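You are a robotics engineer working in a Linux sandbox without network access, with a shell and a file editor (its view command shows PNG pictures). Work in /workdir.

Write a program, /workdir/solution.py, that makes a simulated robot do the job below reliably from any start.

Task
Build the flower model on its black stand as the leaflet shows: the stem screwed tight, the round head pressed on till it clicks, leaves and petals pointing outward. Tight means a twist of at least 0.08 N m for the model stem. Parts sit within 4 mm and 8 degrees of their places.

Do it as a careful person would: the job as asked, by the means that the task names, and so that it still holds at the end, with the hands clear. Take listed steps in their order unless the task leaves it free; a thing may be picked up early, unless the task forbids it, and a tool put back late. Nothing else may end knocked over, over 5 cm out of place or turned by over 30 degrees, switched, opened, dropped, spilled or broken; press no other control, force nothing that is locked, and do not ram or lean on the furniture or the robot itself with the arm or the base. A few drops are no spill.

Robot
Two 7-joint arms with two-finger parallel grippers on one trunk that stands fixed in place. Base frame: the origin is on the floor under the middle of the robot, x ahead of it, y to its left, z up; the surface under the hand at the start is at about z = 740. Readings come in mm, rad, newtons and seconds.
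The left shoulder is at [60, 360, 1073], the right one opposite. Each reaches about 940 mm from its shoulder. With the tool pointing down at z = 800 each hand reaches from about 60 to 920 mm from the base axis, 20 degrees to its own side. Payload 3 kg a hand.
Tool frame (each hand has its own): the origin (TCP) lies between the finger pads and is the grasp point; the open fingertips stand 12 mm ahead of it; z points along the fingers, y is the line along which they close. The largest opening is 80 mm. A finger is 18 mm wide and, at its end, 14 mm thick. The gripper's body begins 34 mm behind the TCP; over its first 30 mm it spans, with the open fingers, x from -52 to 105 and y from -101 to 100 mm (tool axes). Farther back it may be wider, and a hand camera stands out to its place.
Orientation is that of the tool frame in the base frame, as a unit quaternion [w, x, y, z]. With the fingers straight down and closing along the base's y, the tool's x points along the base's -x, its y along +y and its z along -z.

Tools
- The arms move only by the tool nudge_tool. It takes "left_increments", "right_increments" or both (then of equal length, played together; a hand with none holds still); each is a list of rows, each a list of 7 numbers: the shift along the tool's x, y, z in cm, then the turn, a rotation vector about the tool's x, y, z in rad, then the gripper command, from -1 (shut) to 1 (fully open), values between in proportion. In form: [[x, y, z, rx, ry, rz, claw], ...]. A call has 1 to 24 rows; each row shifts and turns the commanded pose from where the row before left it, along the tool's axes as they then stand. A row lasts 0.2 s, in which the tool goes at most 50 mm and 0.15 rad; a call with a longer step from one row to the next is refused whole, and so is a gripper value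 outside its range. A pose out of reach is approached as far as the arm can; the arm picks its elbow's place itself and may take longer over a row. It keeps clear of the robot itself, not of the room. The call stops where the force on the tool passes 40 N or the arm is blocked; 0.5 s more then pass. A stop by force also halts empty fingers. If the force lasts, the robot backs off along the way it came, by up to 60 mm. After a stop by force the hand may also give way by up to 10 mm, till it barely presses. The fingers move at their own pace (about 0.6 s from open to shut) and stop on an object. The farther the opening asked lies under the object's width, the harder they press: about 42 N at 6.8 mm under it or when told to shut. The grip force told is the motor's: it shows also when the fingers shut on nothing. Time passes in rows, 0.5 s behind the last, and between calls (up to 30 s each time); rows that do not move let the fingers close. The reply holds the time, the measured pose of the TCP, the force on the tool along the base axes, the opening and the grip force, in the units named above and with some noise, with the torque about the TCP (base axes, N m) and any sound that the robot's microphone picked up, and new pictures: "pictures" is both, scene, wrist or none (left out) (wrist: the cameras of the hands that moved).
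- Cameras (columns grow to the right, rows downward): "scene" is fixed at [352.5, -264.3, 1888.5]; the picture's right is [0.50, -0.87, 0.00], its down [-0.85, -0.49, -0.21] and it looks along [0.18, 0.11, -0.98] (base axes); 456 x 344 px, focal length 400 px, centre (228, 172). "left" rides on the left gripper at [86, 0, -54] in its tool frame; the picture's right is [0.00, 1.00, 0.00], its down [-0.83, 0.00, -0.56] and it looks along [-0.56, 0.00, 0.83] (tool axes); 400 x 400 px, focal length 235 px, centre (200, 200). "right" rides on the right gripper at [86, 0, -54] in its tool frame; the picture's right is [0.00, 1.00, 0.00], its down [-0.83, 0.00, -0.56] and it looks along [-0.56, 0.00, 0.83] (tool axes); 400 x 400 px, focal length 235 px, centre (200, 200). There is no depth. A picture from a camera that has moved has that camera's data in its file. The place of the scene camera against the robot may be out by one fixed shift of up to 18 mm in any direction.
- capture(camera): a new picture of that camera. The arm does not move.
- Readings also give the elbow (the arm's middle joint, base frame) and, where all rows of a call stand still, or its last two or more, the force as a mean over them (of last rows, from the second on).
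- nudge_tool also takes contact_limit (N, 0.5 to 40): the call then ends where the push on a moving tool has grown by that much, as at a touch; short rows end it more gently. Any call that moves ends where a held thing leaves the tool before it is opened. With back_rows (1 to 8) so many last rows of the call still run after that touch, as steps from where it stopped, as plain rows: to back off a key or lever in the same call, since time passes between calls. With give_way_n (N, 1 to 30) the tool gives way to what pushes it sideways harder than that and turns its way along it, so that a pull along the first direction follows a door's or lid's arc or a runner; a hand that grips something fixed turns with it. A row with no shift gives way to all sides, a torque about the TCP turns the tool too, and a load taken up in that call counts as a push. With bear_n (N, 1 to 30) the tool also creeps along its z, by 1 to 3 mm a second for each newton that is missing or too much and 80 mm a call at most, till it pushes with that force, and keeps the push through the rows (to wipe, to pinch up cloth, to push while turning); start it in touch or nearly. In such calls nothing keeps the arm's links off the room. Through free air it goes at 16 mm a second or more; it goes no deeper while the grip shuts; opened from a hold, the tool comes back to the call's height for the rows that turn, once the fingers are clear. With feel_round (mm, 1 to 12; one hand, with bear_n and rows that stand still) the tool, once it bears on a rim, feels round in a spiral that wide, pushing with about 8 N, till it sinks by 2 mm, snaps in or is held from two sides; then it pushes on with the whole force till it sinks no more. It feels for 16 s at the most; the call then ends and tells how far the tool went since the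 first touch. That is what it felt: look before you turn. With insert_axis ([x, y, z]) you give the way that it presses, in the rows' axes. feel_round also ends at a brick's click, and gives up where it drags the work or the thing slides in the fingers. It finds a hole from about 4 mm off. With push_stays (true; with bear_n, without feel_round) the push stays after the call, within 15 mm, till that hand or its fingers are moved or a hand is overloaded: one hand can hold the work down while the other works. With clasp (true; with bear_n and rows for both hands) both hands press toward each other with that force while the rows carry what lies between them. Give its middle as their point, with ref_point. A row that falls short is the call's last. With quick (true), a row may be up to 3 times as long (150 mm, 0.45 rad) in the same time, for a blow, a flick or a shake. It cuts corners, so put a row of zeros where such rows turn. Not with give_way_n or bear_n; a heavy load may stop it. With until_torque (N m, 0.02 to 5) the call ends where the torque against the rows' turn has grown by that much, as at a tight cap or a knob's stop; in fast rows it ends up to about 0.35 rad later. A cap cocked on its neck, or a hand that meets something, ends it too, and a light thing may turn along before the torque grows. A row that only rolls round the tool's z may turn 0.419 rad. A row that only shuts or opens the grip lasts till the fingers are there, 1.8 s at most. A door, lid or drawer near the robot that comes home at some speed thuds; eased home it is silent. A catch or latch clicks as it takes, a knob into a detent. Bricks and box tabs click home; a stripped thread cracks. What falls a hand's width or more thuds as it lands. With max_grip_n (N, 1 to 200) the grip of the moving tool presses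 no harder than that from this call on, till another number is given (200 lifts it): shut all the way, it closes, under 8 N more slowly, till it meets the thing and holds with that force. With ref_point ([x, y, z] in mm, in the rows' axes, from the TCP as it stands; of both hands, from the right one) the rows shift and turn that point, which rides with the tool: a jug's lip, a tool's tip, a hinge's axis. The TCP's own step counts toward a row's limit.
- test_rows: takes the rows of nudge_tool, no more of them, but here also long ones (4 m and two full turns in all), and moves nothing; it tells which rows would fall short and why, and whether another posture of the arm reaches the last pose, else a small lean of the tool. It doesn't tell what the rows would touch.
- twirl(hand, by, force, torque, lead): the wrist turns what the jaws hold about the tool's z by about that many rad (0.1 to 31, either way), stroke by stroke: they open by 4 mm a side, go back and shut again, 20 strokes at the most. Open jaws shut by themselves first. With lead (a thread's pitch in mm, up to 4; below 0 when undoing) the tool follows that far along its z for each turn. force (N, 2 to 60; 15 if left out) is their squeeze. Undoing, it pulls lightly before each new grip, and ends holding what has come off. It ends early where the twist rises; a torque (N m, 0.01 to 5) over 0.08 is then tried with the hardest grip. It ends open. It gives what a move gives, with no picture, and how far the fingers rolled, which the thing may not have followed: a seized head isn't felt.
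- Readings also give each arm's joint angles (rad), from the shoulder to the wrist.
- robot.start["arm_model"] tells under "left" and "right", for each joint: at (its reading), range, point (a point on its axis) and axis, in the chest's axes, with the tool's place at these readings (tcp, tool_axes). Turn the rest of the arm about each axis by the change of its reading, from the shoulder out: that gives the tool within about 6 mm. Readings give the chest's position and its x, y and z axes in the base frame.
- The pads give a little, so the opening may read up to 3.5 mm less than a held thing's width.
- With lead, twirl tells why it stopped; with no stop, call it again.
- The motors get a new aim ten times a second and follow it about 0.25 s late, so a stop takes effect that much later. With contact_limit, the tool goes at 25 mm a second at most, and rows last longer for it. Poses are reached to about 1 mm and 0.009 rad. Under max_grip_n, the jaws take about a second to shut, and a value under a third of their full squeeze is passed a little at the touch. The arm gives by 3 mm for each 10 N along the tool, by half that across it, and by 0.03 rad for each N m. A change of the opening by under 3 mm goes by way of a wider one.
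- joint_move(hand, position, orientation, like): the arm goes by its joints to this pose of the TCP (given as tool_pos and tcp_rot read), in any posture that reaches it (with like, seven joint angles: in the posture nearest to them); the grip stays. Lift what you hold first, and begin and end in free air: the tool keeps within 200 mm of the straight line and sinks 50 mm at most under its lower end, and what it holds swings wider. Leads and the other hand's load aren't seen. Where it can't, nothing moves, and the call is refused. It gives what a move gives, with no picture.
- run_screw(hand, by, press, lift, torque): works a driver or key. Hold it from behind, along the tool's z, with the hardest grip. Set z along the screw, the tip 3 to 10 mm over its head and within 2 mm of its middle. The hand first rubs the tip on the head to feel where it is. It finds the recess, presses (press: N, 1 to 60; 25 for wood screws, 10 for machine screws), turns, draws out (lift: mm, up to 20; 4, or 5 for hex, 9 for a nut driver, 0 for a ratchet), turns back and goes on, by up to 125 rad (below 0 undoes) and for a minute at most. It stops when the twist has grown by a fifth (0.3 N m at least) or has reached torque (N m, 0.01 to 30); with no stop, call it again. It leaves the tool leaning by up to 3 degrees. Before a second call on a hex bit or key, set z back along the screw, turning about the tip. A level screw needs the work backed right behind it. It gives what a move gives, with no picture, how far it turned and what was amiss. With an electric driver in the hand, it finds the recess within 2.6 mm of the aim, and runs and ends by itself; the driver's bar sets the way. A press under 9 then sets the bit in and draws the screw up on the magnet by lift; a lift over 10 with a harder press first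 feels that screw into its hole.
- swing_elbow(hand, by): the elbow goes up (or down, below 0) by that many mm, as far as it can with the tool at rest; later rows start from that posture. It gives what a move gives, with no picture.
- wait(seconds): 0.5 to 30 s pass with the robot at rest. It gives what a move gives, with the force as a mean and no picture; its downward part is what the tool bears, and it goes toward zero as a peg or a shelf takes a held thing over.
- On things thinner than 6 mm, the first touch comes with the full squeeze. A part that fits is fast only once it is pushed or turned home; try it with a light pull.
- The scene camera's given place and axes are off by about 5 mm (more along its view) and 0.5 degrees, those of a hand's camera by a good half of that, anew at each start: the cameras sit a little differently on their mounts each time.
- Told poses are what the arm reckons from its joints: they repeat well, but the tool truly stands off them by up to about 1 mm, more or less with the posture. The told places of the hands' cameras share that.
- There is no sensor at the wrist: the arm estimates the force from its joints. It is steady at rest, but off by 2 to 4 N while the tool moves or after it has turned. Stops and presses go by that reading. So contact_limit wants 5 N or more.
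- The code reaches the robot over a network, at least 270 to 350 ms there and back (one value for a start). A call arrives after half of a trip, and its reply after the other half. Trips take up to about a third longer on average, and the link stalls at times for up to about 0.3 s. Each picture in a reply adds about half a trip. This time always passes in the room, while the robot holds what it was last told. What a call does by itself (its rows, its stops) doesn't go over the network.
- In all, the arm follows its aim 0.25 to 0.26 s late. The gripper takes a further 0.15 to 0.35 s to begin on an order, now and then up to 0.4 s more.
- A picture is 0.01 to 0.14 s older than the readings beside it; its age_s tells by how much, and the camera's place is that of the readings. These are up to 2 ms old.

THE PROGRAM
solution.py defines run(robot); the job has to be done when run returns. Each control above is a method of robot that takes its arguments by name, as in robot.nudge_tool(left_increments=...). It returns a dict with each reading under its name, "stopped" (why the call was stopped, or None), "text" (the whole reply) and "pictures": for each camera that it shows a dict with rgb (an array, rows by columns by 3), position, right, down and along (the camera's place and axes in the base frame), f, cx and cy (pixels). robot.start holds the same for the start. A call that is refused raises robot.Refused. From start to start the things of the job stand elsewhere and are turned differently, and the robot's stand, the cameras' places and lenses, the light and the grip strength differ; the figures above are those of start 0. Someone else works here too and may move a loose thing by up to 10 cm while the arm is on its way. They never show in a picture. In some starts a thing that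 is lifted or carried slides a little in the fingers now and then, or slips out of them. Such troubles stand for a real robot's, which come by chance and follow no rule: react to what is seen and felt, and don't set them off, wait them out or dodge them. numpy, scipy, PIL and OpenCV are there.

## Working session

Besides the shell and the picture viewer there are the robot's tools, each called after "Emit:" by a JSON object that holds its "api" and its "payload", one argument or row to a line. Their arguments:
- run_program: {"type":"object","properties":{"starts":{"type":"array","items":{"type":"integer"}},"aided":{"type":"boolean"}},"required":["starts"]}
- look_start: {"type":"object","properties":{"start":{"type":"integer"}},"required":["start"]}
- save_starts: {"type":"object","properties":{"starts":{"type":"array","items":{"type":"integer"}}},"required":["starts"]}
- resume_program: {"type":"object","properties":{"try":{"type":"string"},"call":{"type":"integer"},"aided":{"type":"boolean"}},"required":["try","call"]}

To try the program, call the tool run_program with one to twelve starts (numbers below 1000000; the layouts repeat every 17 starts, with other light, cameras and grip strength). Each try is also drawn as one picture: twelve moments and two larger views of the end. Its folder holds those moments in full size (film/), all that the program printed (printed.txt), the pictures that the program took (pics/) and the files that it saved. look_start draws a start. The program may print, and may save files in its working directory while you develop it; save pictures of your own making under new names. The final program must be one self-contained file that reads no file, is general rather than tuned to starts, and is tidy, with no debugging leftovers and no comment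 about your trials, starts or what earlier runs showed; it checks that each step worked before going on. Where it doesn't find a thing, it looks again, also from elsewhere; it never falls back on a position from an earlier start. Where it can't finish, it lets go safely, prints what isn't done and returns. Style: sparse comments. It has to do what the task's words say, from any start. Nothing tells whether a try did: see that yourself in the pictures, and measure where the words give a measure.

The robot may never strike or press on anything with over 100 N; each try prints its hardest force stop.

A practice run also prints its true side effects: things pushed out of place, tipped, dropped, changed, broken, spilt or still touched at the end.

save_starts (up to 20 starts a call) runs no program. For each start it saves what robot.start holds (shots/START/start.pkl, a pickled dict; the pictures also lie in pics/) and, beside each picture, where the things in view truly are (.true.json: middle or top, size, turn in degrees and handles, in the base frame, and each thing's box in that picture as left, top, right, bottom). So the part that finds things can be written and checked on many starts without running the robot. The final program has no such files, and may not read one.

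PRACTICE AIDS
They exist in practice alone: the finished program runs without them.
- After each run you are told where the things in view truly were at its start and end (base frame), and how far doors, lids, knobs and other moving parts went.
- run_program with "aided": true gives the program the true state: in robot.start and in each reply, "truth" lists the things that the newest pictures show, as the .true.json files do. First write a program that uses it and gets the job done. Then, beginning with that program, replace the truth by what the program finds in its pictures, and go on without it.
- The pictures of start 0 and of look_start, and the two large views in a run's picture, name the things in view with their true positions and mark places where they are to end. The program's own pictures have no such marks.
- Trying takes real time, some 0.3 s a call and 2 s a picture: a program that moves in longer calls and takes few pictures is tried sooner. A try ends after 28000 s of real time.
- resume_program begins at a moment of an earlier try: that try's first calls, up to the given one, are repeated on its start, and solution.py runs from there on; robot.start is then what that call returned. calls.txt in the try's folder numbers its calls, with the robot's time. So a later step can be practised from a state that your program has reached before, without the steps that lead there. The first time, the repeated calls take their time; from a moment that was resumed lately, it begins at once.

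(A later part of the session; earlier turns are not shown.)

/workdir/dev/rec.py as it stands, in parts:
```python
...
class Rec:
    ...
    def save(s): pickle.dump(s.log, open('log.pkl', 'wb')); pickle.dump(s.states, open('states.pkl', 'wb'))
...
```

Emit:
{"api": "run_program", "payload": {
  "starts": [145,146,147,148,149,150,151,152]
}}

```text
start 145: the program ran to its end; ended at 1145 s after 619 calls; force stops 0; side effects: none; picture: runs/031_start145/film.png
truly, at the start (base frame, mm): model stand middle [576.0, -54.0, 757.0], turned 69.0 degrees; model leaf middle [734.0, 376.0, 743.0], turned -87.0 degrees; model leaf middle [699.0, 210.0, 751.0], turned 172.0 degrees; sepal ring middle [722.0, -275.0, 759.0], turned 40.0 degrees; seed pod middle [753.0, -173.0, 760.0], turned -3.0 degrees; model petal middle [383.0, 378.0, 744.0], turned -1.0 degrees; model petal middle [545.0, 442.0, 744.0], turned -92.0 degrees; model petal middle [443.0, 0.0, 744.0], turned -94.0 degrees; model petal middle [504.0, 230.0, 753.0], turned -20.0 degrees; model petal middle [725.0, 86.0, 744.0], turned 6.0 degrees; model stamen middle [536.0, -281.0, 787.0], turned -90.0 degrees; model stamen middle [536.0, -325.0, 787.0], turned -90.0 degrees; model stamen middle [536.0, -369.0, 787.0], turned -90.0 degrees; model stamen middle [536.0, -413.0, 787.0], turned -90.0 degrees; model stamen middle [536.0, -457.0, 787.0], turned -90.0 degrees; model stigma middle [481.0, -530.0, 748.0], turned 4.0 degrees
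truly, at the end (base frame, mm): model stand middle [576.0, -54.0, 757.0], turned 69.0 degrees; model leaf middle [544.0, -140.0, 777.0], turned -111.0 degrees; model leaf middle [610.0, 32.0, 777.0], turned 69.0 degrees; sepal ring middle [575.0, -59.0, 850.0], turned 69.0 degrees; seed pod middle [577.0, -54.0, 909.0], turned 43.0 degrees; model petal middle [518.0, -7.0, 911.0], turned 141.0 degrees; model petal middle [596.0, -126.0, 911.0], turned -75.0 degrees; model petal middle [651.0, -58.0, 911.0], turned -3.0 degrees; model petal middle [603.0, 16.0, 911.0], turned 69.0 degrees; model petal middle [514.0, -95.0, 911.0], turned -147.0 degrees; model stamen middle [595.0, -68.0, 919.0], turned -56.0 degrees; model stamen middle [553.0, -53.0, 919.0], turned -94.0 degrees; model stamen middle [568.0, -76.0, 919.0], turned -93.0 degrees; model stamen middle [571.0, -31.0, 919.0], turned 6.0 degrees; model stamen middle [596.0, -41.0, 919.0], turned -120.0 degrees; model stigma middle [576.0, -55.0, 951.0], turned -143.0 degrees
The flower model is built.

start 146: the program ran to its end; ended at 1757 s after 939 calls; force stops 0; side effects: none; picture: runs/031_start146/film.png
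truly, at the start (base frame, mm): model stand middle [642.0, -124.0, 757.0], turned -94.0 degrees; model leaf middle [809.0, 352.0, 743.0], turned 113.0 degrees; model leaf middle [721.0, 203.0, 771.0], turned 2.0 degrees; sepal ring middle [453.0, -165.0, 748.0], turned 170.0 degrees; seed pod middle [726.0, -419.0, 760.0], turned -95.0 degrees; model petal middle [580.0, 349.0, 753.0], turned -130.0 degrees; model petal middle [449.0, -41.0, 744.0], turned 40.0 degrees; model petal middle [596.0, 159.0, 780.0], turned 2.0 degrees; model petal middle [435.0, 126.0, 744.0], turned -55.0 degrees; model petal middle [643.0, 82.0, 753.0], turned 82.0 degrees; model stamen middle [530.0, -280.0, 787.0], turned -90.0 degrees; model stamen middle [530.0, -324.0, 787.0], turned -90.0 degrees; model stamen middle [529.0, -368.0, 787.0], turned -90.0 degrees; model stamen middle [529.0, -412.0, 787.0], turned -90.0 degrees; model stamen middle [529.0, -456.0, 787.0], turned -90.0 degrees; model stigma middle [382.0, -286.0, 748.0], turned 3.0 degrees
truly, at the end (base frame, mm): model stand middle [642.0, -124.0, 757.0], turned -94.0 degrees; model leaf middle [637.0, -216.0, 777.0], turned -94.0 degrees; model leaf middle [648.0, -31.0, 777.0], turned 86.0 degrees; sepal ring middle [648.0, -122.0, 850.0], turned -165.0 degrees; seed pod middle [643.0, -124.0, 909.0], turned -49.0 degrees; model petal middle [570.0, -143.0, 911.0], turned -165.0 degrees; model petal middle [690.0, -66.0, 911.0], turned 51.0 degrees; model petal middle [712.0, -151.0, 911.0], turned -21.0 degrees; model petal middle [602.0, -61.0, 911.0], turned 123.0 degrees; model petal middle [638.0, -198.0, 911.0], turned -93.0 degrees; model stamen middle [644.0, -100.0, 919.0], turned 0.0 degrees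; model stamen middle [655.0, -143.0, 919.0], turned -84.0 degrees; model stamen middle [628.0, -142.0, 919.0], turned 46.0 degrees; model stamen middle [621.0, -115.0, 919.0], turned -90.0 degrees; model stamen middle [665.0, -117.0, 919.0], turned -105.0 degrees; model stigma middle [643.0, -124.0, 951.0], turned -141.0 degrees
Trouble: the right arm was stopped: stopped (right hand): the held thing left the tool; the commanded pose is now the measured one
Trouble: the right hand does not hold the stem as it should
Trouble: the left hand did not arrive: stopped in row 2 (left hand): the held thing left the tool; the commanded pose is now the measured one
Trouble: the sepal is not where it was
The flower model is built.

start 147: the program ran to its end; ended at 1386 s after 742 calls; force stops 0; side effects: none; picture: runs/031_start147/film.png
truly, at the start (base frame, mm): model stand middle [666.0, -120.0, 757.0], turned 14.0 degrees; model leaf middle [805.0, 253.0, 743.0], turned 165.0 degrees; model leaf middle [515.0, 67.0, 743.0], turned -31.0 degrees; sepal ring middle [719.0, -347.0, 766.0], turned -69.0 degrees; seed pod middle [540.0, -548.0, 760.0], turned 61.0 degrees; model petal middle [688.0, 403.0, 744.0], turned 25.0 degrees; model petal middle [523.0, 380.0, 753.0], turned -94.0 degrees; model petal middle [401.0, 147.0, 744.0], turned 71.0 degrees; model petal middle [749.0, 44.0, 744.0], turned 1.0 degrees; model petal middle [646.0, 23.0, 744.0], turned -172.0 degrees; model stamen middle [594.0, -299.0, 787.0], turned -79.0 degrees; model stamen middle [602.0, -342.0, 787.0], turned -79.0 degrees; model stamen middle [610.0, -385.0, 787.0], turned -79.0 degrees; model stamen middle [618.0, -429.0, 787.0], turned -79.0 degrees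; model stamen middle [626.0, -472.0, 787.0], turned -79.0 degrees; model stigma middle [355.0, -515.0, 748.0], turned 134.0 degrees
truly, at the end (base frame, mm): model stand middle [666.0, -120.0, 757.0], turned 14.0 degrees; model leaf middle [576.0, -143.0, 777.0], turned -166.0 degrees; model leaf middle [755.0, -97.0, 777.0], turned 14.0 degrees; sepal ring middle [663.0, -116.0, 850.0], turned -58.0 degrees; seed pod middle [666.0, -121.0, 909.0], turned 84.0 degrees; model petal middle [618.0, -178.0, 911.0], turned -130.0 degrees; model petal middle [706.0, -183.0, 911.0], turned -58.0 degrees; model petal middle [671.0, -46.0, 911.0], turned 86.0 degrees; model petal middle [596.0, -93.0, 911.0], turned 158.0 degrees; model petal middle [738.0, -102.0, 911.0], turned 14.0 degrees; model stamen middle [643.0, -126.0, 919.0], turned -20.0 degrees; model stamen middle [664.0, -144.0, 919.0], turned -74.0 degrees; model stamen middle [681.0, -102.0, 919.0], turned -93.0 degrees; model stamen middle [653.0, -101.0, 919.0], turned -53.0 degrees; model stamen middle [687.0, -129.0, 919.0], turned -40.0 degrees; model stigma middle [666.0, -121.0, 951.0], turned 167.0 degrees
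Trouble: the petal is not where it was
The flower model is built.

start 148: the program ran to its end; ended at 1341 s after 696 calls; force stops 0; side effects: none; picture: runs/031_start148/film.png
truly, at the start (base frame, mm): model stand middle [591.0, -52.0, 757.0], turned -95.0 degrees; model leaf middle [751.0, 413.0, 743.0], turned 22.0 degrees; model leaf middle [696.0, 235.0, 751.0], turned 125.0 degrees; sepal ring middle [604.0, -346.0, 766.0], turned 122.0 degrees; seed pod middle [752.0, -377.0, 760.0], turned 127.0 degrees; model petal middle [535.0, 410.0, 744.0], turned -161.0 degrees; model petal middle [444.0, 185.0, 744.0], turned 143.0 degrees; model petal middle [463.0, -141.0, 744.0], turned -100.0 degrees; model petal middle [417.0, -14.0, 744.0], turned -77.0 degrees; model petal middle [732.0, 74.0, 744.0], turned -93.0 degrees; model stamen middle [482.0, -310.0, 787.0], turned -79.0 degrees; model stamen middle [490.0, -353.0, 787.0], turned -79.0 degrees; model stamen middle [499.0, -396.0, 787.0], turned -79.0 degrees; model stamen middle [508.0, -439.0, 787.0], turned -79.0 degrees; model stamen middle [516.0, -482.0, 787.0], turned -79.0 degrees; model stigma middle [618.0, -196.0, 748.0], turned -106.0 degrees
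truly, at the end (base frame, mm): model stand middle [591.0, -52.0, 757.0], turned -95.0 degrees; model leaf middle [583.0, -144.0, 777.0], turned -95.0 degrees; model leaf middle [599.0, 40.0, 777.0], turned 85.0 degrees; sepal ring middle [594.0, -56.0, 850.0], turned 121.0 degrees; seed pod middle [591.0, -52.0, 909.0], turned 150.0 degrees; model petal middle [584.0, -126.0, 911.0], turned -95.0 degrees; model petal middle [553.0, 12.0, 911.0], turned 121.0 degrees; model petal middle [660.0, -81.0, 911.0], turned -23.0 degrees; model petal middle [640.0, 4.0, 911.0], turned 49.0 degrees; model petal middle [518.0, -69.0, 911.0], turned -167.0 degrees; model stamen middle [593.0, -29.0, 919.0], turned -56.0 degrees; model stamen middle [614.0, -47.0, 919.0], turned -91.0 degrees; model stamen middle [603.0, -72.0, 919.0], turned -50.0 degrees; model stamen middle [576.0, -70.0, 919.0], turned 47.0 degrees; model stamen middle [569.0, -43.0, 919.0], turned -78.0 degrees; model stigma middle [591.0, -52.0, 951.0], turned 167.0 degrees
Trouble: the right arm cannot get there: it found no way there; nothing moved
The flower model is built.

start 149: the program ran to its end; ended at 1224 s after 666 calls; force stops 0; side effects: none; picture: runs/031_start149/film.png
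truly, at the start (base frame, mm): model stand middle [628.0, -57.0, 757.0], turned -180.0 degrees; model leaf middle [876.0, 361.0, 743.0], turned -114.0 degrees; model leaf middle [783.0, 21.0, 743.0], turned 78.0 degrees; sepal ring middle [825.0, -150.0, 761.0], turned -163.0 degrees; seed pod middle [702.0, -198.0, 778.0], turned 88.0 degrees; model petal middle [737.0, 380.0, 753.0], turned -146.0 degrees; model petal middle [679.0, 277.0, 780.0], turned 2.0 degrees; model petal middle [537.0, 81.0, 744.0], turned -75.0 degrees; model petal middle [685.0, 53.0, 744.0], turned 177.0 degrees; model petal middle [903.0, 212.0, 744.0], turned 11.0 degrees; model stamen middle [642.0, -162.0, 787.0], turned -94.0 degrees; model stamen middle [639.0, -206.0, 787.0], turned -94.0 degrees; model stamen middle [636.0, -250.0, 787.0], turned -94.0 degrees; model stamen middle [632.0, -294.0, 787.0], turned -94.0 degrees; model stamen middle [629.0, -338.0, 787.0], turned -94.0 degrees; model stigma middle [753.0, -611.0, 748.0], turned 44.0 degrees
truly, at the end (base frame, mm): model stand middle [628.0, -57.0, 757.0], turned -180.0 degrees; model leaf middle [536.0, -58.0, 777.0], turned -180.0 degrees; model leaf middle [721.0, -57.0, 777.0], turned 0.0 degrees; sepal ring middle [625.0, -54.0, 850.0], turned -36.0 degrees; seed pod middle [628.0, -58.0, 909.0], turned 143.0 degrees; model petal middle [689.0, -101.0, 911.0], turned -36.0 degrees; model petal middle [605.0, -129.0, 911.0], turned -108.0 degrees; model petal middle [689.0, -14.0, 911.0], turned 36.0 degrees; model petal middle [553.0, -58.0, 911.0], turned -180.0 degrees; model petal middle [605.0, 14.0, 911.0], turned 108.0 degrees; model stamen middle [652.0, -58.0, 919.0], turned -107.0 degrees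; model stamen middle [635.0, -35.0, 919.0], turned -107.0 degrees; model stamen middle [635.0, -80.0, 919.0], turned -92.0 degrees; model stamen middle [609.0, -71.0, 919.0], turned -24.0 degrees; model stamen middle [609.0, -44.0, 919.0], turned -97.0 degrees; model stigma middle [628.0, -58.0, 951.0], turned 169.0 degrees
The flower model is built.

start 150: the program ran to its end; ended at 1277 s after 675 calls; force stops 0; side effects: none; picture: runs/031_start150/film.png
truly, at the start (base frame, mm): model stand middle [519.0, -48.0, 757.0], turned 30.0 degrees; model leaf middle [709.0, 358.0, 743.0], turned -92.0 degrees; model leaf middle [329.0, 23.0, 743.0], turned 121.0 degrees; sepal ring middle [761.0, -339.0, 752.0], turned 107.0 degrees; seed pod middle [477.0, -274.0, 760.0], turned -55.0 degrees; model petal middle [521.0, 334.0, 744.0], turned -132.0 degrees; model petal middle [734.0, 154.0, 744.0], turned -107.0 degrees; model petal middle [573.0, 175.0, 780.0], turned 0.0 degrees; model petal middle [573.0, 105.0, 780.0], turned 0.0 degrees; model petal middle [771.0, -50.0, 744.0], turned -53.0 degrees; model stamen middle [552.0, -296.0, 787.0], turned -92.0 degrees; model stamen middle [551.0, -340.0, 787.0], turned -92.0 degrees; model stamen middle [549.0, -384.0, 787.0], turned -92.0 degrees; model stamen middle [547.0, -428.0, 787.0], turned -92.0 degrees; model stamen middle [545.0, -472.0, 787.0], turned -92.0 degrees; model stigma middle [686.0, -208.0, 748.0], turned 131.0 degrees
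truly, at the end (base frame, mm): model stand middle [519.0, -47.0, 757.0], turned 30.0 degrees; model leaf middle [439.0, -94.0, 777.0], turned -150.0 degrees; model leaf middle [599.0, -1.0, 777.0], turned 30.0 degrees; sepal ring middle [524.0, -48.0, 850.0], turned 174.0 degrees; seed pod middle [520.0, -47.0, 909.0], turned 9.0 degrees; model petal middle [584.0, -10.0, 911.0], turned 30.0 degrees; model petal middle [445.0, -40.0, 911.0], turned 174.0 degrees; model petal middle [504.0, 26.0, 911.0], turned 102.0 degrees; model petal middle [575.0, -97.0, 911.0], turned -42.0 degrees; model petal middle [489.0, -116.0, 911.0], turned -114.0 degrees; model stamen middle [499.0, -59.0, 919.0], turned 5.0 degrees; model stamen middle [524.0, -71.0, 919.0], turned -52.0 degrees; model stamen middle [502.0, -32.0, 919.0], turned -102.0 degrees; model stamen middle [543.0, -50.0, 919.0], turned -32.0 degrees; model stamen middle [529.0, -26.0, 919.0], turned -61.0 degrees; model stigma middle [520.0, -47.0, 951.0], turned -179.0 degrees
The flower model is built.

start 151: the program ran to its end; ended at 1224 s after 632 calls; force stops 0; side effects: none; picture: runs/031_start151/film.png
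truly, at the start (base frame, mm): model stand middle [592.0, -58.0, 757.0], turned 6.0 degrees; model leaf middle [454.0, 157.0, 743.0], turned -67.0 degrees; model leaf middle [596.0, 408.0, 743.0], turned 137.0 degrees; sepal ring middle [726.0, -319.0, 759.0], turned -103.0 degrees; seed pod middle [686.0, -466.0, 778.0], turned -17.0 degrees; model petal middle [754.0, 346.0, 744.0], turned 106.0 degrees; model petal middle [773.0, 209.0, 744.0], turned 26.0 degrees; model petal middle [748.0, 67.0, 744.0], turned -77.0 degrees; model petal middle [774.0, -121.0, 744.0], turned -16.0 degrees; model petal middle [392.0, -110.0, 744.0], turned 71.0 degrees; model stamen middle [537.0, -286.0, 787.0], turned -87.0 degrees; model stamen middle [539.0, -329.0, 787.0], turned -87.0 degrees; model stamen middle [542.0, -373.0, 787.0], turned -87.0 degrees; model stamen middle [544.0, -417.0, 787.0], turned -87.0 degrees; model stamen middle [546.0, -461.0, 787.0], turned -87.0 degrees; model stigma middle [379.0, -436.0, 748.0], turned 7.0 degrees
truly, at the end (base frame, mm): model stand middle [592.0, -58.0, 757.0], turned 6.0 degrees; model leaf middle [684.0, -48.0, 777.0], turned 6.0 degrees; model leaf middle [500.0, -69.0, 777.0], turned -174.0 degrees; sepal ring middle [590.0, -54.0, 850.0], turned -66.0 degrees; seed pod middle [592.0, -58.0, 909.0], turned 22.0 degrees; model petal middle [624.0, -126.0, 911.0], turned -65.0 degrees; model petal middle [537.0, -109.0, 911.0], turned -137.0 degrees; model petal middle [667.0, -50.0, 911.0], turned 7.0 degrees; model petal middle [527.0, -21.0, 911.0], turned 151.0 degrees; model petal middle [607.0, 15.0, 911.0], turned 79.0 degrees; model stamen middle [588.0, -81.0, 919.0], turned -55.0 degrees; model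 stamen middle [613.0, -70.0, 919.0], turned -64.0 degrees; model stamen middle [569.0, -61.0, 919.0], turned -30.0 degrees; model stamen middle [582.0, -37.0, 919.0], turned -122.0 degrees; model stamen middle [610.0, -42.0, 919.0], turned -92.0 degrees; model stigma middle [592.0, -58.0, 951.0], turned -113.0 degrees
The flower model is built.

start 152: the program ran to its end; ended at 1163 s after 613 calls; force stops 0; side effects: none; picture: runs/031_start152/film.png
truly, at the start (base frame, mm): model stand middle [521.0, -20.0, 757.0], turned 6.0 degrees; model leaf middle [839.0, 249.0, 743.0], turned 18.0 degrees; model leaf middle [692.0, 133.0, 745.0], turned -102.0 degrees; sepal ring middle [734.0, -386.0, 752.0], turned 66.0 degrees; seed pod middle [720.0, -233.0, 760.0], turned 2.0 degrees; model petal middle [522.0, 422.0, 744.0], turned 5.0 degrees; model petal middle [349.0, 6.0, 744.0], turned -30.0 degrees; model petal middle [573.0, 175.0, 780.0], turned 0.0 degrees; model petal middle [716.0, -14.0, 744.0], turned -41.0 degrees; model petal middle [579.0, -175.0, 744.0], turned 124.0 degrees; model stamen middle [530.0, -280.0, 787.0], turned -90.0 degrees; model stamen middle [530.0, -324.0, 787.0], turned -90.0 degrees; model stamen middle [530.0, -368.0, 787.0], turned -90.0 degrees; model stamen middle [530.0, -412.0, 787.0], turned -90.0 degrees; model stamen middle [530.0, -456.0, 787.0], turned -90.0 degrees; model stigma middle [792.0, -553.0, 748.0], turned -90.0 degrees
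truly, at the end (base frame, mm): model stand middle [521.0, -20.0, 757.0], turned 6.0 degrees; model leaf middle [613.0, -12.0, 777.0], turned 6.0 degrees; model leaf middle [428.0, -29.0, 777.0], turned -174.0 degrees; sepal ring middle [520.0, -25.0, 850.0], turned 77.0 degrees; seed pod middle [520.0, -20.0, 909.0], turned 56.0 degrees; model petal middle [464.0, -70.0, 911.0], turned -139.0 degrees; model petal middle [551.0, -89.0, 911.0], turned -67.0 degrees; model petal middle [537.0, 53.0, 911.0], turned 77.0 degrees; model petal middle [456.0, 18.0, 911.0], turned 149.0 degrees; model petal middle [595.0, -13.0, 911.0], turned 5.0 degrees; model stamen middle [515.0, -43.0, 919.0], turned -86.0 degrees; model stamen middle [497.0, -23.0, 919.0], turned -5.0 degrees; model stamen middle [538.0, -5.0, 919.0], turned -78.0 degrees; model stamen middle [541.0, -32.0, 919.0], turned -17.0 degrees; model stamen middle [511.0, 1.0, 919.0], turned 80.0 degrees; model stigma middle [520.0, -20.0, 951.0], turned -5.0 degrees
The flower model is built.
```

View /workdir/runs/031_start146/film.png

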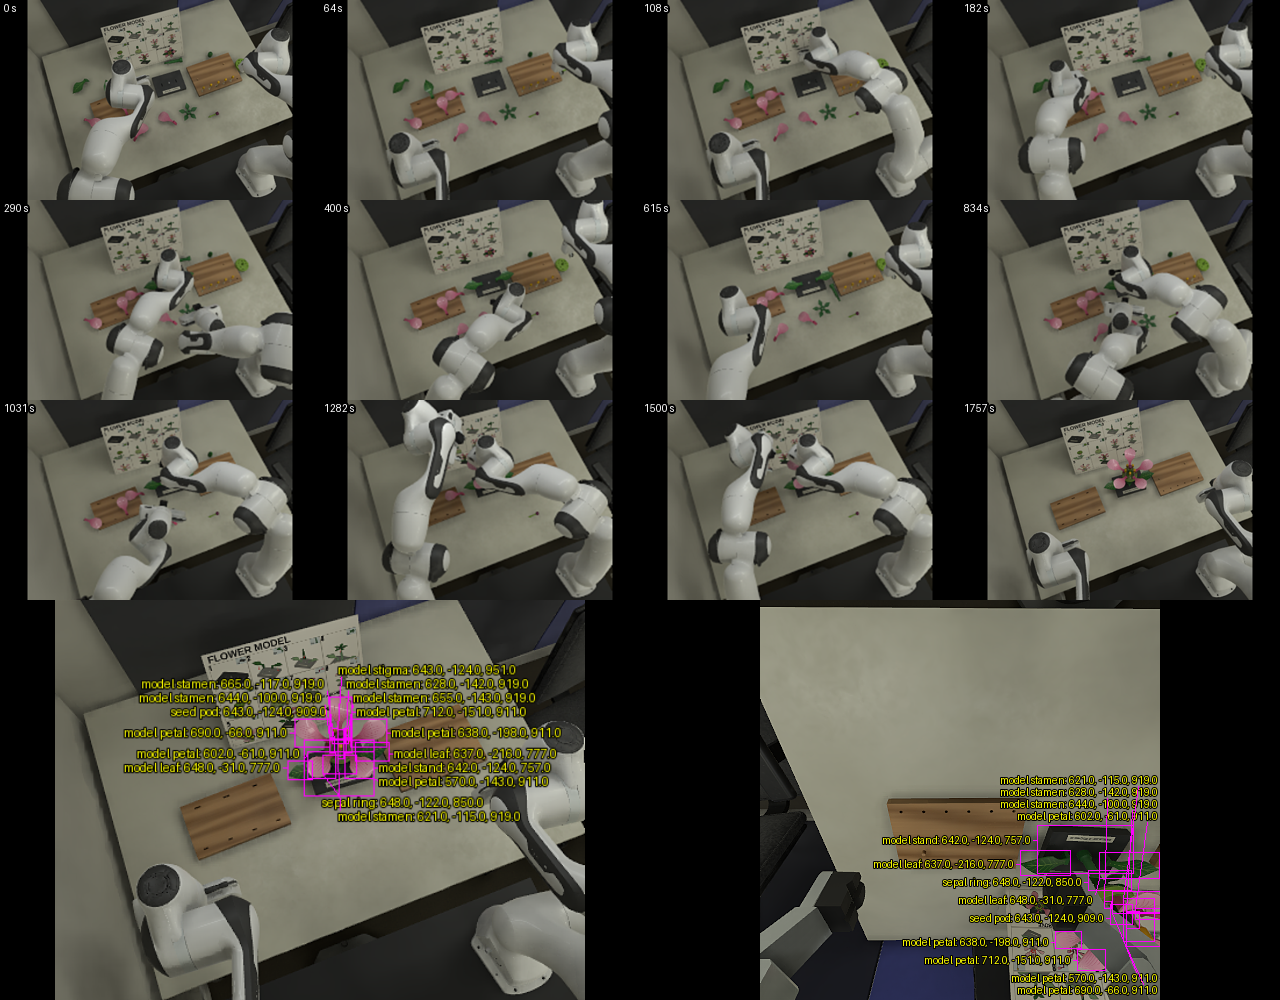

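```bash
cd /workdir && ls runs/031_start146 && cat runs/031_start146/printed.txt | head; grep -n -i -E "twirl|left the tool|heard" runs/031_start146/calls.txt | cut -c1-260 | head -30; head -5 runs/031_start146/calls.txt | cut -c1-300
```

```text
calls.txt
film
film.png
pics
printed.txt
solution.py
Trouble: the right arm was stopped: stopped (right hand): the held thing left the tool; the commanded pose is now the measured one
Trouble: the right hand does not hold the stem as it should
Trouble: the left hand did not arrive: stopped in row 2 (left hand): the held thing left the tool; the commanded pose is now the measured one
Trouble: the sepal is not where it was
The flower model is built.
409:409 833.7 s twirl
410:410 854.4 s twirl
1 0.2 s capture
2 0.6 s capture
3 2.2 s joint_move
4 2.5 s capture
5 4.8 s joint_move
```

Emit:
{"api": "run_program", "payload": {
  "starts": [153,154,155,156,157,158,159,160,161]
}}

```text
start 153: the program ran to its end; ended at 1384 s after 712 calls; force stops 0; side effects: none; picture: runs/032_start153/film.png
truly, at the start (base frame, mm): model stand middle [609.0, -90.0, 757.0], turned -90.0 degrees; model leaf middle [736.0, 378.0, 743.0], turned -97.0 degrees; model leaf middle [566.0, 341.0, 751.0], turned -77.0 degrees; sepal ring middle [717.0, -401.0, 766.0], turned 0.0 degrees; seed pod middle [612.0, -492.0, 778.0], turned -27.0 degrees; model petal middle [387.0, 90.0, 744.0], turned 80.0 degrees; model petal middle [774.0, -15.0, 744.0], turned -91.0 degrees; model petal middle [452.0, -41.0, 744.0], turned -129.0 degrees; model petal middle [515.0, 95.0, 753.0], turned 53.0 degrees; model petal middle [771.0, 66.0, 744.0], turned 177.0 degrees; model stamen middle [591.0, -245.0, 787.0], turned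 -100.0 degrees; model stamen middle [583.0, -288.0, 787.0], turned -100.0 degrees; model stamen middle [575.0, -332.0, 787.0], turned -101.0 degrees; model stamen middle [567.0, -375.0, 787.0], turned -101.0 degrees; model stamen middle [559.0, -418.0, 787.0], turned -101.0 degrees; model stigma middle [685.0, -567.0, 748.0], turned -61.0 degrees
truly, at the end (base frame, mm): model stand middle [610.0, -90.0, 757.0], turned -90.0 degrees; model leaf middle [610.0, -183.0, 777.0], turned -90.0 degrees; model leaf middle [610.0, 3.0, 777.0], turned 90.0 degrees; sepal ring middle [605.0, -88.0, 850.0], turned -19.0 degrees; seed pod middle [609.0, -90.0, 909.0], turned 72.0 degrees; model petal middle [568.0, -28.0, 911.0], turned 124.0 degrees; model petal middle [655.0, -31.0, 911.0], turned 52.0 degrees; model petal middle [680.0, -115.0, 911.0], turned -20.0 degrees; model petal middle [607.0, -165.0, 911.0], turned -92.0 degrees; model petal middle [538.0, -110.0, 911.0], turned -164.0 degrees; model stamen middle [632.0, -84.0, 919.0], turned -98.0 degrees; model stamen middle [595.0, -109.0, 919.0], turned -6.0 degrees; model stamen middle [611.0, -67.0, 919.0], turned -18.0 degrees; model stamen middle [623.0, -110.0, 919.0], turned -44.0 degrees; model stamen middle [588.0, -82.0, 919.0], turned -43.0 degrees; model stigma middle [609.0, -89.0, 951.0], turned -8.0 degrees
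Trouble: the petal has shifted in the fingers
The flower model is built.

start 154: the program ran to its end; ended at 1311 s after 682 calls; force stops 0; side effects: none; picture: runs/032_start154/film.png
truly, at the start (base frame, mm): model stand middle [577.0, -83.0, 757.0], turned -68.0 degrees; model leaf middle [803.0, 341.0, 743.0], turned -110.0 degrees; model leaf middle [750.0, 215.0, 771.0], turned 0.0 degrees; sepal ring middle [764.0, -289.0, 765.0], turned 28.0 degrees; seed pod middle [708.0, -180.0, 760.0], turned 118.0 degrees; model petal middle [476.0, 395.0, 744.0], turned 19.0 degrees; model petal middle [623.0, 245.0, 780.0], turned 0.0 degrees; model petal middle [733.0, 27.0, 744.0], turned -103.0 degrees; model petal middle [477.0, 130.0, 744.0], turned 26.0 degrees; model petal middle [825.0, -12.0, 744.0], turned 101.0 degrees; model stamen middle [587.0, -277.0, 787.0], turned -83.0 degrees; model stamen middle [592.0, -320.0, 787.0], turned -83.0 degrees; model stamen middle [598.0, -364.0, 787.0], turned -83.0 degrees; model stamen middle [604.0, -408.0, 787.0], turned -83.0 degrees; model stamen middle [609.0, -451.0, 787.0], turned -83.0 degrees; model stigma middle [486.0, -327.0, 748.0], turned 38.0 degrees
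truly, at the end (base frame, mm): model stand middle [577.0, -83.0, 757.0], turned -68.0 degrees; model leaf middle [611.0, -169.0, 777.0], turned -68.0 degrees; model leaf middle [543.0, 3.0, 777.0], turned 112.0 degrees; sepal ring middle [576.0, -87.0, 850.0], turned 75.0 degrees; seed pod middle [578.0, -83.0, 909.0], turned -160.0 degrees; model petal middle [520.0, -131.0, 911.0], turned -140.0 degrees; model petal middle [514.0, -43.0, 911.0], turned 148.0 degrees; model petal middle [652.0, -78.0, 911.0], turned 4.0 degrees; model petal middle [605.0, -152.0, 911.0], turned -68.0 degrees; model petal middle [596.0, -11.0, 911.0], turned 76.0 degrees; model stamen middle [596.0, -68.0, 919.0], turned -76.0 degrees; model stamen middle [569.0, -61.0, 919.0], turned -19.0 degrees; model stamen middle [597.0, -96.0, 919.0], turned -20.0 degrees; model stamen middle [571.0, -106.0, 919.0], turned -49.0 degrees; model stamen middle [554.0, -84.0, 919.0], turned 9.0 degrees; model stigma middle [578.0, -83.0, 951.0], turned -116.0 degrees
The flower model is built.

start 155: the program ran to its end; ended at 1171 s after 654 calls; force stops 0; side effects: none; picture: runs/032_start155/film.png
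truly, at the start (base frame, mm): model stand middle [782.0, -17.0, 757.0], turned 0.0 degrees; model leaf middle [846.0, 370.0, 743.0], turned 69.0 degrees; model leaf middle [838.0, 116.0, 743.0], turned 94.0 degrees; sepal ring middle [853.0, -360.0, 766.0], turned 148.0 degrees; seed pod middle [531.0, -193.0, 760.0], turned 154.0 degrees; model petal middle [574.0, 270.0, 753.0], turned -27.0 degrees; model petal middle [505.0, -40.0, 744.0], turned -22.0 degrees; model petal middle [574.0, 406.0, 744.0], turned 73.0 degrees; model petal middle [646.0, 128.0, 753.0], turned -5.0 degrees; model petal middle [738.0, -138.0, 744.0], turned 0.0 degrees; model stamen middle [693.0, -302.0, 787.0], turned -95.0 degrees; model stamen middle [689.0, -346.0, 787.0], turned -95.0 degrees; model stamen middle [685.0, -390.0, 787.0], turned -95.0 degrees; model stamen middle [681.0, -434.0, 787.0], turned -95.0 degrees; model stamen middle [677.0, -477.0, 787.0], turned -95.0 degrees; model stigma middle [445.0, -228.0, 748.0], turned 42.0 degrees
truly, at the end (base frame, mm): model stand middle [746.0, -28.0, 757.0], turned 0.0 degrees; model leaf middle [838.0, -29.0, 777.0], turned 0.0 degrees; model leaf middle [653.0, -28.0, 777.0], turned 180.0 degrees; sepal ring middle [750.0, -31.0, 850.0], turned 144.0 degrees; seed pod middle [746.0, -28.0, 909.0], turned 155.0 degrees; model petal middle [685.0, 15.0, 911.0], turned 144.0 degrees; model petal middle [769.0, 43.0, 911.0], turned 72.0 degrees; model petal middle [685.0, -72.0, 911.0], turned -144.0 degrees; model petal middle [821.0, -28.0, 911.0], turned 0.0 degrees; model petal middle [769.0, -99.0, 911.0], turned -72.0 degrees; model stamen middle [739.0, -6.0, 919.0], turned -111.0 degrees; model stamen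 middle [723.0, -29.0, 919.0], turned -2.0 degrees; model stamen middle [739.0, -51.0, 919.0], turned -92.0 degrees; model stamen middle [765.0, -15.0, 919.0], turned -36.0 degrees; model stamen middle [764.0, -42.0, 919.0], turned -13.0 degrees; model stigma middle [745.0, -28.0, 951.0], turned -152.0 degrees
The flower model is built.

start 156: the program ran to its end; ended at 1153 s after 619 calls; force stops 0; side effects: none; picture: runs/032_start156/film.png
truly, at the start (base frame, mm): model stand middle [608.0, -135.0, 757.0], turned -97.0 degrees; model leaf middle [740.0, 335.0, 743.0], turned -178.0 degrees; model leaf middle [680.0, 71.0, 743.0], turned -84.0 degrees; sepal ring middle [751.0, -347.0, 750.0], turned 137.0 degrees; seed pod middle [662.0, -560.0, 760.0], turned -133.0 degrees; model petal middle [622.0, 395.0, 744.0], turned -126.0 degrees; model petal middle [817.0, 166.0, 744.0], turned -163.0 degrees; model petal middle [463.0, 164.0, 753.0], turned 5.0 degrees; model petal middle [436.0, -126.0, 744.0], turned 46.0 degrees; model petal middle [440.0, 19.0, 744.0], turned -176.0 degrees; model stamen middle [530.0, -280.0, 787.0], turned -90.0 degrees; model stamen middle [530.0, -324.0, 787.0], turned -90.0 degrees; model stamen middle [530.0, -368.0, 787.0], turned -90.0 degrees; model stamen middle [530.0, -412.0, 787.0], turned -90.0 degrees; model stamen middle [530.0, -456.0, 787.0], turned -90.0 degrees; model stigma middle [457.0, -245.0, 748.0], turned 14.0 degrees
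truly, at the end (base frame, mm): model stand middle [608.0, -135.0, 757.0], turned -97.0 degrees; model leaf middle [597.0, -226.0, 777.0], turned -97.0 degrees; model leaf middle [619.0, -43.0, 777.0], turned 83.0 degrees; sepal ring middle [610.0, -138.0, 850.0], turned 119.0 degrees; seed pod middle [607.0, -135.0, 909.0], turned -120.0 degrees; model petal middle [534.0, -148.0, 911.0], turned -169.0 degrees; model petal middle [675.0, -167.0, 911.0], turned -25.0 degrees; model petal middle [572.0, -69.0, 911.0], turned 119.0 degrees; model petal middle [659.0, -80.0, 911.0], turned 47.0 degrees; model petal middle [598.0, -209.0, 911.0], turned -97.0 degrees; model stamen middle [631.0, -130.0, 919.0], turned -115.0 degrees; model stamen middle [619.0, -155.0, 919.0], turned -79.0 degrees; model stamen middle [611.0, -111.0, 919.0], turned -35.0 degrees; model stamen middle [592.0, -152.0, 919.0], turned 33.0 degrees; model stamen middle [587.0, -124.0, 919.0], turned -80.0 degrees; model stigma middle [607.0, -135.0, 951.0], turned -22.0 degrees
The flower model is built.

start 157: the program ran to its end; ended at 1394 s after 722 calls; force stops 0; side effects: none; picture: runs/032_start157/film.png
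truly, at the start (base frame, mm): model stand middle [695.0, -11.0, 757.0], turned -174.0 degrees; model leaf middle [819.0, 327.0, 743.0], turned -26.0 degrees; model leaf middle [440.0, -57.0, 743.0], turned 159.0 degrees; sepal ring middle [716.0, -297.0, 766.0], turned 40.0 degrees; seed pod middle [824.0, -263.0, 760.0], turned 177.0 degrees; model petal middle [570.0, 334.0, 753.0], turned -92.0 degrees; model petal middle [623.0, 245.0, 780.0], turned 0.0 degrees; model petal middle [411.0, 67.0, 744.0], turned 107.0 degrees; model petal middle [795.0, 139.0, 744.0], turned -54.0 degrees; model petal middle [801.0, -148.0, 744.0], turned -91.0 degrees; model stamen middle [577.0, -281.0, 787.0], turned -92.0 degrees; model stamen middle [575.0, -325.0, 787.0], turned -92.0 degrees; model stamen middle [574.0, -369.0, 787.0], turned -92.0 degrees; model stamen middle [573.0, -413.0, 787.0], turned -92.0 degrees; model stamen middle [572.0, -457.0, 787.0], turned -92.0 degrees; model stigma middle [458.0, -325.0, 748.0], turned -98.0 degrees
truly, at the end (base frame, mm): model stand middle [695.0, -12.0, 757.0], turned -174.0 degrees; model leaf middle [603.0, -21.0, 777.0], turned -174.0 degrees; model leaf middle [787.0, -2.0, 777.0], turned 6.0 degrees; sepal ring middle [691.0, -15.0, 850.0], turned 42.0 degrees; seed pod middle [694.0, -12.0, 909.0], turned 161.0 degrees; model petal middle [679.0, -85.0, 911.0], turned -102.0 degrees; model petal middle [620.0, -19.0, 911.0], turned -174.0 degrees; model petal middle [665.0, 57.0, 911.0], turned 114.0 degrees; model petal middle [750.0, 38.0, 911.0], turned 42.0 degrees; model petal middle [760.0, -49.0, 911.0], turned -30.0 degrees; model stamen middle [704.0, -33.0, 919.0], turned -34.0 degrees; model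 stamen middle [700.0, 11.0, 919.0], turned -36.0 degrees; model stamen middle [718.0, -9.0, 919.0], turned -89.0 degrees; model stamen middle [674.0, 0.0, 919.0], turned -81.0 degrees; model stamen middle [678.0, -27.0, 919.0], turned 38.0 degrees; model stigma middle [694.0, -11.0, 951.0], turned -1.0 degrees
Trouble: the left arm was stopped: stopped (left hand): the held thing left the tool; the commanded pose is now the measured one
Trouble: the right hand did not arrive: stopped in row 2 (right hand): the held thing left the tool; the commanded pose is now the measured one
The flower model is built.

start 158: the program ran to its end; ended at 1241 s after 640 calls; force stops 0; side effects: none; picture: runs/032_start158/film.png
truly, at the start (base frame, mm): model stand middle [638.0, -133.0, 757.0], turned 94.0 degrees; model leaf middle [780.0, 329.0, 743.0], turned -31.0 degrees; model leaf middle [772.0, -64.0, 743.0], turned -99.0 degrees; sepal ring middle [700.0, -408.0, 766.0], turned 87.0 degrees; seed pod middle [640.0, -534.0, 760.0], turned -109.0 degrees; model petal middle [592.0, 433.0, 744.0], turned -102.0 degrees; model petal middle [687.0, 84.0, 744.0], turned -151.0 degrees; model petal middle [382.0, 149.0, 744.0], turned -74.0 degrees; model petal middle [789.0, 197.0, 744.0], turned 89.0 degrees; model petal middle [440.0, -98.0, 744.0], turned 106.0 degrees; model stamen middle [607.0, -268.0, 787.0], turned -95.0 degrees; model stamen middle [603.0, -312.0, 787.0], turned -95.0 degrees; model stamen middle [600.0, -356.0, 787.0], turned -95.0 degrees; model stamen middle [596.0, -400.0, 787.0], turned -95.0 degrees; model stamen middle [593.0, -443.0, 787.0], turned -95.0 degrees; model stigma middle [387.0, -479.0, 748.0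], turned 96.0 degrees
truly, at the end (base frame, mm): model stand middle [638.0, -133.0, 757.0], turned 95.0 degrees; model leaf middle [646.0, -225.0, 777.0], turned -85.0 degrees; model leaf middle [631.0, -41.0, 777.0], turned 95.0 degrees; sepal ring middle [643.0, -134.0, 850.0], turned 167.0 degrees; seed pod middle [638.0, -134.0, 909.0], turned -142.0 degrees; model petal middle [565.0, -116.0, 911.0], turned 166.0 degrees; model petal middle [707.0, -105.0, 911.0], turned 22.0 degrees; model petal middle [633.0, -59.0, 911.0], turned 94.0 degrees; model petal middle [599.0, -197.0, 911.0], turned -122.0 degrees; model petal middle [687.0, -190.0, 911.0], turned -50.0 degrees; model stamen middle [661.0, -139.0, 919.0], turned -170.0 degrees; model stamen middle [651.0, -113.0, 919.0], turned -74.0 degrees; model stamen middle [640.0, -156.0, 919.0], turned -62.0 degrees; model stamen middle [617.0, -142.0, 919.0], turned 9.0 degrees; model stamen middle [623.0, -115.0, 919.0], turned -111.0 degrees; model stigma middle [638.0, -133.0, 951.0], turned -2.0 degrees
The flower model is built.

start 159: the program ran to its end; ended at 1270 s after 666 calls; force stops 0; side effects: none; picture: runs/032_start159/film.png
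truly, at the start (base frame, mm): model stand middle [783.0, -168.0, 757.0], turned 2.0 degrees; model leaf middle [465.0, 137.0, 743.0], turned -93.0 degrees; model leaf middle [859.0, 163.0, 743.0], turned 89.0 degrees; sepal ring middle [829.0, -322.0, 756.0], turned 170.0 degrees; seed pod middle [723.0, -548.0, 778.0], turned 171.0 degrees; model petal middle [857.0, 316.0, 744.0], turned -83.0 degrees; model petal middle [790.0, 1.0, 744.0], turned -85.0 degrees; model petal middle [606.0, -121.0, 744.0], turned -75.0 degrees; model petal middle [539.0, 325.0, 744.0], turned -117.0 degrees; model petal middle [485.0, -24.0, 744.0], turned -133.0 degrees; model stamen middle [632.0, -324.0, 787.0], turned -77.0 degrees; model stamen middle [641.0, -367.0, 787.0], turned -77.0 degrees; model stamen middle [651.0, -410.0, 787.0], turned -77.0 degrees; model stamen middle [660.0, -453.0, 787.0], turned -77.0 degrees; model stamen middle [670.0, -496.0, 787.0], turned -77.0 degrees; model stigma middle [563.0, -208.0, 748.0], turned -92.0 degrees
truly, at the end (base frame, mm): model stand middle [783.0, -168.0, 757.0], turned 2.0 degrees; model leaf middle [876.0, -165.0, 777.0], turned 2.0 degrees; model leaf middle [691.0, -170.0, 777.0], turned -178.0 degrees; sepal ring middle [787.0, -165.0, 850.0], turned -142.0 degrees; seed pod middle [783.0, -167.0, 909.0], turned -151.0 degrees; model petal middle [722.0, -125.0, 911.0], turned 146.0 degrees; model petal middle [805.0, -96.0, 911.0], turned 74.0 degrees; model petal middle [858.0, -166.0, 911.0], turned 2.0 degrees; model petal middle [808.0, -238.0, 911.0], turned -70.0 degrees; model petal middle [724.0, -213.0, 911.0], turned -142.0 degrees; model stamen middle [802.0, -153.0, 919.0], turned -42.0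 degrees; model stamen middle [760.0, -168.0, 919.0], turned 25.0 degrees; model stamen middle [777.0, -190.0, 919.0], turned -97.0 degrees; model stamen middle [775.0, -145.0, 919.0], turned -129.0 degrees; model stamen middle [803.0, -181.0, 919.0], turned -44.0 degrees; model stigma middle [783.0, -167.0, 951.0], turned 45.0 degrees
The flower model is built.

start 160: the program ran to its end; ended at 1180 s after 634 calls; force stops 0; side effects: none; picture: runs/032_start160/film.png
truly, at the start (base frame, mm): model stand middle [583.0, -72.0, 757.0], turned -101.0 degrees; model leaf middle [738.0, 378.0, 743.0], turned -70.0 degrees; model leaf middle [842.0, 222.0, 743.0], turned 34.0 degrees; sepal ring middle [684.0, -274.0, 762.0], turned 65.0 degrees; seed pod middle [541.0, -237.0, 760.0], turned 178.0 degrees; model petal middle [556.0, 405.0, 753.0], turned -118.0 degrees; model petal middle [578.0, 286.0, 780.0], turned 2.0 degrees; model petal middle [396.0, 47.0, 744.0], turned 154.0 degrees; model petal middle [548.0, 209.0, 753.0], turned -6.0 degrees; model petal middle [734.0, -28.0, 744.0], turned 119.0 degrees; model stamen middle [504.0, -279.0, 787.0], turned -89.0 degrees; model stamen middle [505.0, -323.0, 787.0], turned -89.0 degrees; model stamen middle [506.0, -367.0, 787.0], turned -89.0 degrees; model stamen middle [506.0, -411.0, 787.0], turned -89.0 degrees; model stamen middle [507.0, -455.0, 787.0], turned -89.0 degrees; model stigma middle [634.0, -575.0, 748.0], turned 62.0 degrees
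truly, at the end (base frame, mm): model stand middle [583.0, -72.0, 757.0], turned -101.0 degrees; model leaf middle [601.0, 19.0, 777.0], turned 79.0 degrees; model leaf middle [565.0, -163.0, 777.0], turned -101.0 degrees; sepal ring middle [579.0, -75.0, 850.0], turned 43.0 degrees; seed pod middle [583.0, -72.0, 909.0], turned 172.0 degrees; model petal middle [509.0, -81.0, 911.0], turned -173.0 degrees; model petal middle [552.0, -4.0, 911.0], turned 115.0 degrees; model petal middle [637.0, -21.0, 911.0], turned 43.0 degrees; model petal middle [648.0, -108.0, 911.0], turned -29.0 degrees; model petal middle [568.0, -145.0, 911.0], turned -101.0 degrees; model stamen middle [588.0, -49.0, 919.0], turned -40.0 degrees; model stamen middle [606.0, -69.0, 919.0], turned -93.0 degrees; model stamen middle [566.0, -88.0, 919.0], turned 2.0 degrees; model stamen middle [562.0, -60.0, 919.0], turned -85.0 degrees; model stamen middle [593.0, -93.0, 919.0], turned -49.0 degrees; model stigma middle [583.0, -72.0, 951.0], turned -120.0 degrees
The flower model is built.

start 161: the program ran to its end; ended at 1195 s after 636 calls; force stops 0; side effects: none; picture: runs/032_start161/film.png
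truly, at the start (base frame, mm): model stand middle [593.0, -31.0, 757.0], turned 96.0 degrees; model leaf middle [606.0, 384.0, 751.0], turned -83.0 degrees; model leaf middle [652.0, -172.0, 743.0], turned 3.0 degrees; sepal ring middle [701.0, -459.0, 766.0], turned 175.0 degrees; seed pod middle [730.0, -316.0, 760.0], turned 94.0 degrees; model petal middle [379.0, 168.0, 744.0], turned -159.0 degrees; model petal middle [514.0, 284.0, 753.0], turned 68.0 degrees; model petal middle [427.0, 40.0, 744.0], turned 45.0 degrees; model petal middle [882.0, 259.0, 744.0], turned 132.0 degrees; model petal middle [729.0, 85.0, 744.0], turned -57.0 degrees; model stamen middle [530.0, -280.0, 787.0], turned -90.0 degrees; model stamen middle [530.0, -324.0, 787.0], turned -90.0 degrees; model stamen middle [530.0, -368.0, 787.0], turned -90.0 degrees; model stamen middle [530.0, -412.0, 787.0], turned -90.0 degrees; model stamen middle [530.0, -456.0, 787.0], turned -90.0 degrees; model stigma middle [445.0, -299.0, 748.0], turned 52.0 degrees
truly, at the end (base frame, mm): model stand middle [593.0, -31.0, 757.0], turned 96.0 degrees; model leaf middle [603.0, -123.0, 777.0], turned -84.0 degrees; model leaf middle [584.0, 61.0, 777.0], turned 96.0 degrees; sepal ring middle [596.0, -27.0, 850.0], turned -120.0 degrees; seed pod middle [594.0, -31.0, 909.0], turned 161.0 degrees; model petal middle [556.0, -96.0, 911.0], turned -120.0 degrees; model petal middle [520.0, -15.0, 911.0], turned 168.0 degrees; model petal middle [662.0, -1.0, 911.0], turned 24.0 degrees; model petal middle [586.0, 43.0, 911.0], turned 96.0 degrees; model petal middle [643.0, -87.0, 911.0], turned -48.0 degrees; model stamen middle [605.0, -11.0, 919.0], turned -60.0 degrees; model stamen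 middle [617.0, -36.0, 919.0], turned -34.0 degrees; model stamen middle [596.0, -55.0, 919.0], turned -56.0 degrees; model stamen middle [572.0, -41.0, 919.0], turned 17.0 degrees; model stamen middle [578.0, -14.0, 919.0], turned -108.0 degrees; model stigma middle [594.0, -32.0, 951.0], turned -167.0 degrees
The flower model is built.
```

```bash
cd /workdir && cmp solution.py old/final2.py && cmp solution.py runs/032_start161/solution.py && echo same && grep -n -E "#|open\(|print\(|import " solution.py | cut -c1-170; ls runs/032_start161/film; ls runs/032_start161/pics | tail -8; cat dev/fp.py
python - <<'E'
import glob
from PIL import Image, ImageDraw
runs=sorted(glob.glob('runs/031_*')+glob.glob('runs/032_*'))
W=300
M=Image.new('RGB',(W*6,W*3))
for i,r in enumerate(runs):
    ps=sorted(p for p in glob.glob(r+'/pics/*.png') if 'scene' not in p)
    im=Image.open(ps[-1]).convert('RGB').resize((W,W)); ImageDraw.Draw(im).text((4,4),r[-3:],fill=(255,255,0))
    M.paste(im,(W*(i%6),W*(i//6)))
M.save('tmp/ends.png')
E
```

```text
same
2:from collections import Counter, namedtuple
3:from contextlib import suppress
4:from functools import lru_cache
5:from itertools import product
6:from operator import itemgetter
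8:import cv2
9:import numpy as np
10:from numpy.linalg import inv
11:from scipy.linalg import block_diag
12:from scipy.spatial import ConvexHull, cKDTree
13:from scipy.spatial.distance import cdist
14:from scipy.spatial.transform import Rotation
24:# ---------------------------------------------------------------- geometry
194:# ---------------------------------------------------------------- shapes
269:# ---------------------------------------------------------------- fitting shapes to pictures
271:SWELL = 0.3  # pixels by which blur may make a whole contour look too wide or too narrow
272:ROUGH = 0.2  # mm by which a shape may be off the real thing
555:# ---------------------------------------------------------------- finding things
560:BENCH = np.array([(200, -780), (1100, 620)])  # the ranges of x and y that are searched
561:FAR_SIDE = np.array([(680, -460, -0.28), (1080, 260, 0.28)])  # the same for the leaflet, with its yaw
821:# ---------------------------------------------------------------- the arms and the room they need
979:# ---------------------------------------------------------------- driving the robot
1113:            # a blade may swing down in the fingers, so it is carried well over what stands about
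1147:# ---------------------------------------------------------------- choosing grips
1157:HANDY = np.array([(380, -560), (700, 340)])  # the ranges of x and y in easy reach
1165:    families = {  # x and z on the part, how far ahead of the TCP, width, leans, turns, cost, final
1209:            # across a lying part, the fingers' corners reach equally far past its axis at any lean
1215:    if kind == "leaf":  # rolled to one side, it can be carried by the corners of its foot
1483:# ---------------------------------------------------------------- looking round
1634:# ---------------------------------------------------------------- building
1636:STEPS = [  # in the leaflet's order: the part, what it goes on, its seats there
2083:                print(f"{type(trouble).__name__}: {trouble}")
2095:                print(f"{type(trouble).__name__}: {trouble}")
2100:        print("Not done: " + ", ".join(undone) if undone else "The flower model is built.")
00_0s.png
01_41s.png
02_84s.png
03_113s.png
04_166s.png
05_233s.png
06_397s.png
07_555s.png
08_763s.png
09_900s.png
10_1057s.png
11_1195s.png
679_left.json
679_left.png
684_right.json
684_right.png
686_right.json
686_right.png
688_right.json
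688_right.png
# fp.py RUN a:b ... : pictures of a final-form run by call number
import sys,glob,cv2,numpy as np,os
run=sys.argv[1]; P=sorted((int(os.path.basename(p).split('_')[0]),p) for p in glob.glob(f'/workdir/runs/{run}/pics/*.png') if 'scene' not in p)
T=[]
for a in sys.argv[2:]:
    lo,hi=(list(map(int,a.split(':')))*2)[:2]
    for c,p in P:
        if lo<=c<=hi:
            im=cv2.imread(p)[::-1,::-1]; im=cv2.resize((255*(im/255.)**.7).astype(np.uint8),(300,300),interpolation=cv2.INTER_AREA); cv2.putText(im,'%d %s'%(c,p.split('_')[-1][0]),(4,16),0,.55,(0,255,255),2); T.append(im)
n=min(4,len(T)); T+=[0*T[0]]*(-len(T)%n)
cv2.imwrite('/workdir/tmp/a.png',np.vstack([np.hstack(T[i:i+n]) for i in range(0,len(T),n)]))
```

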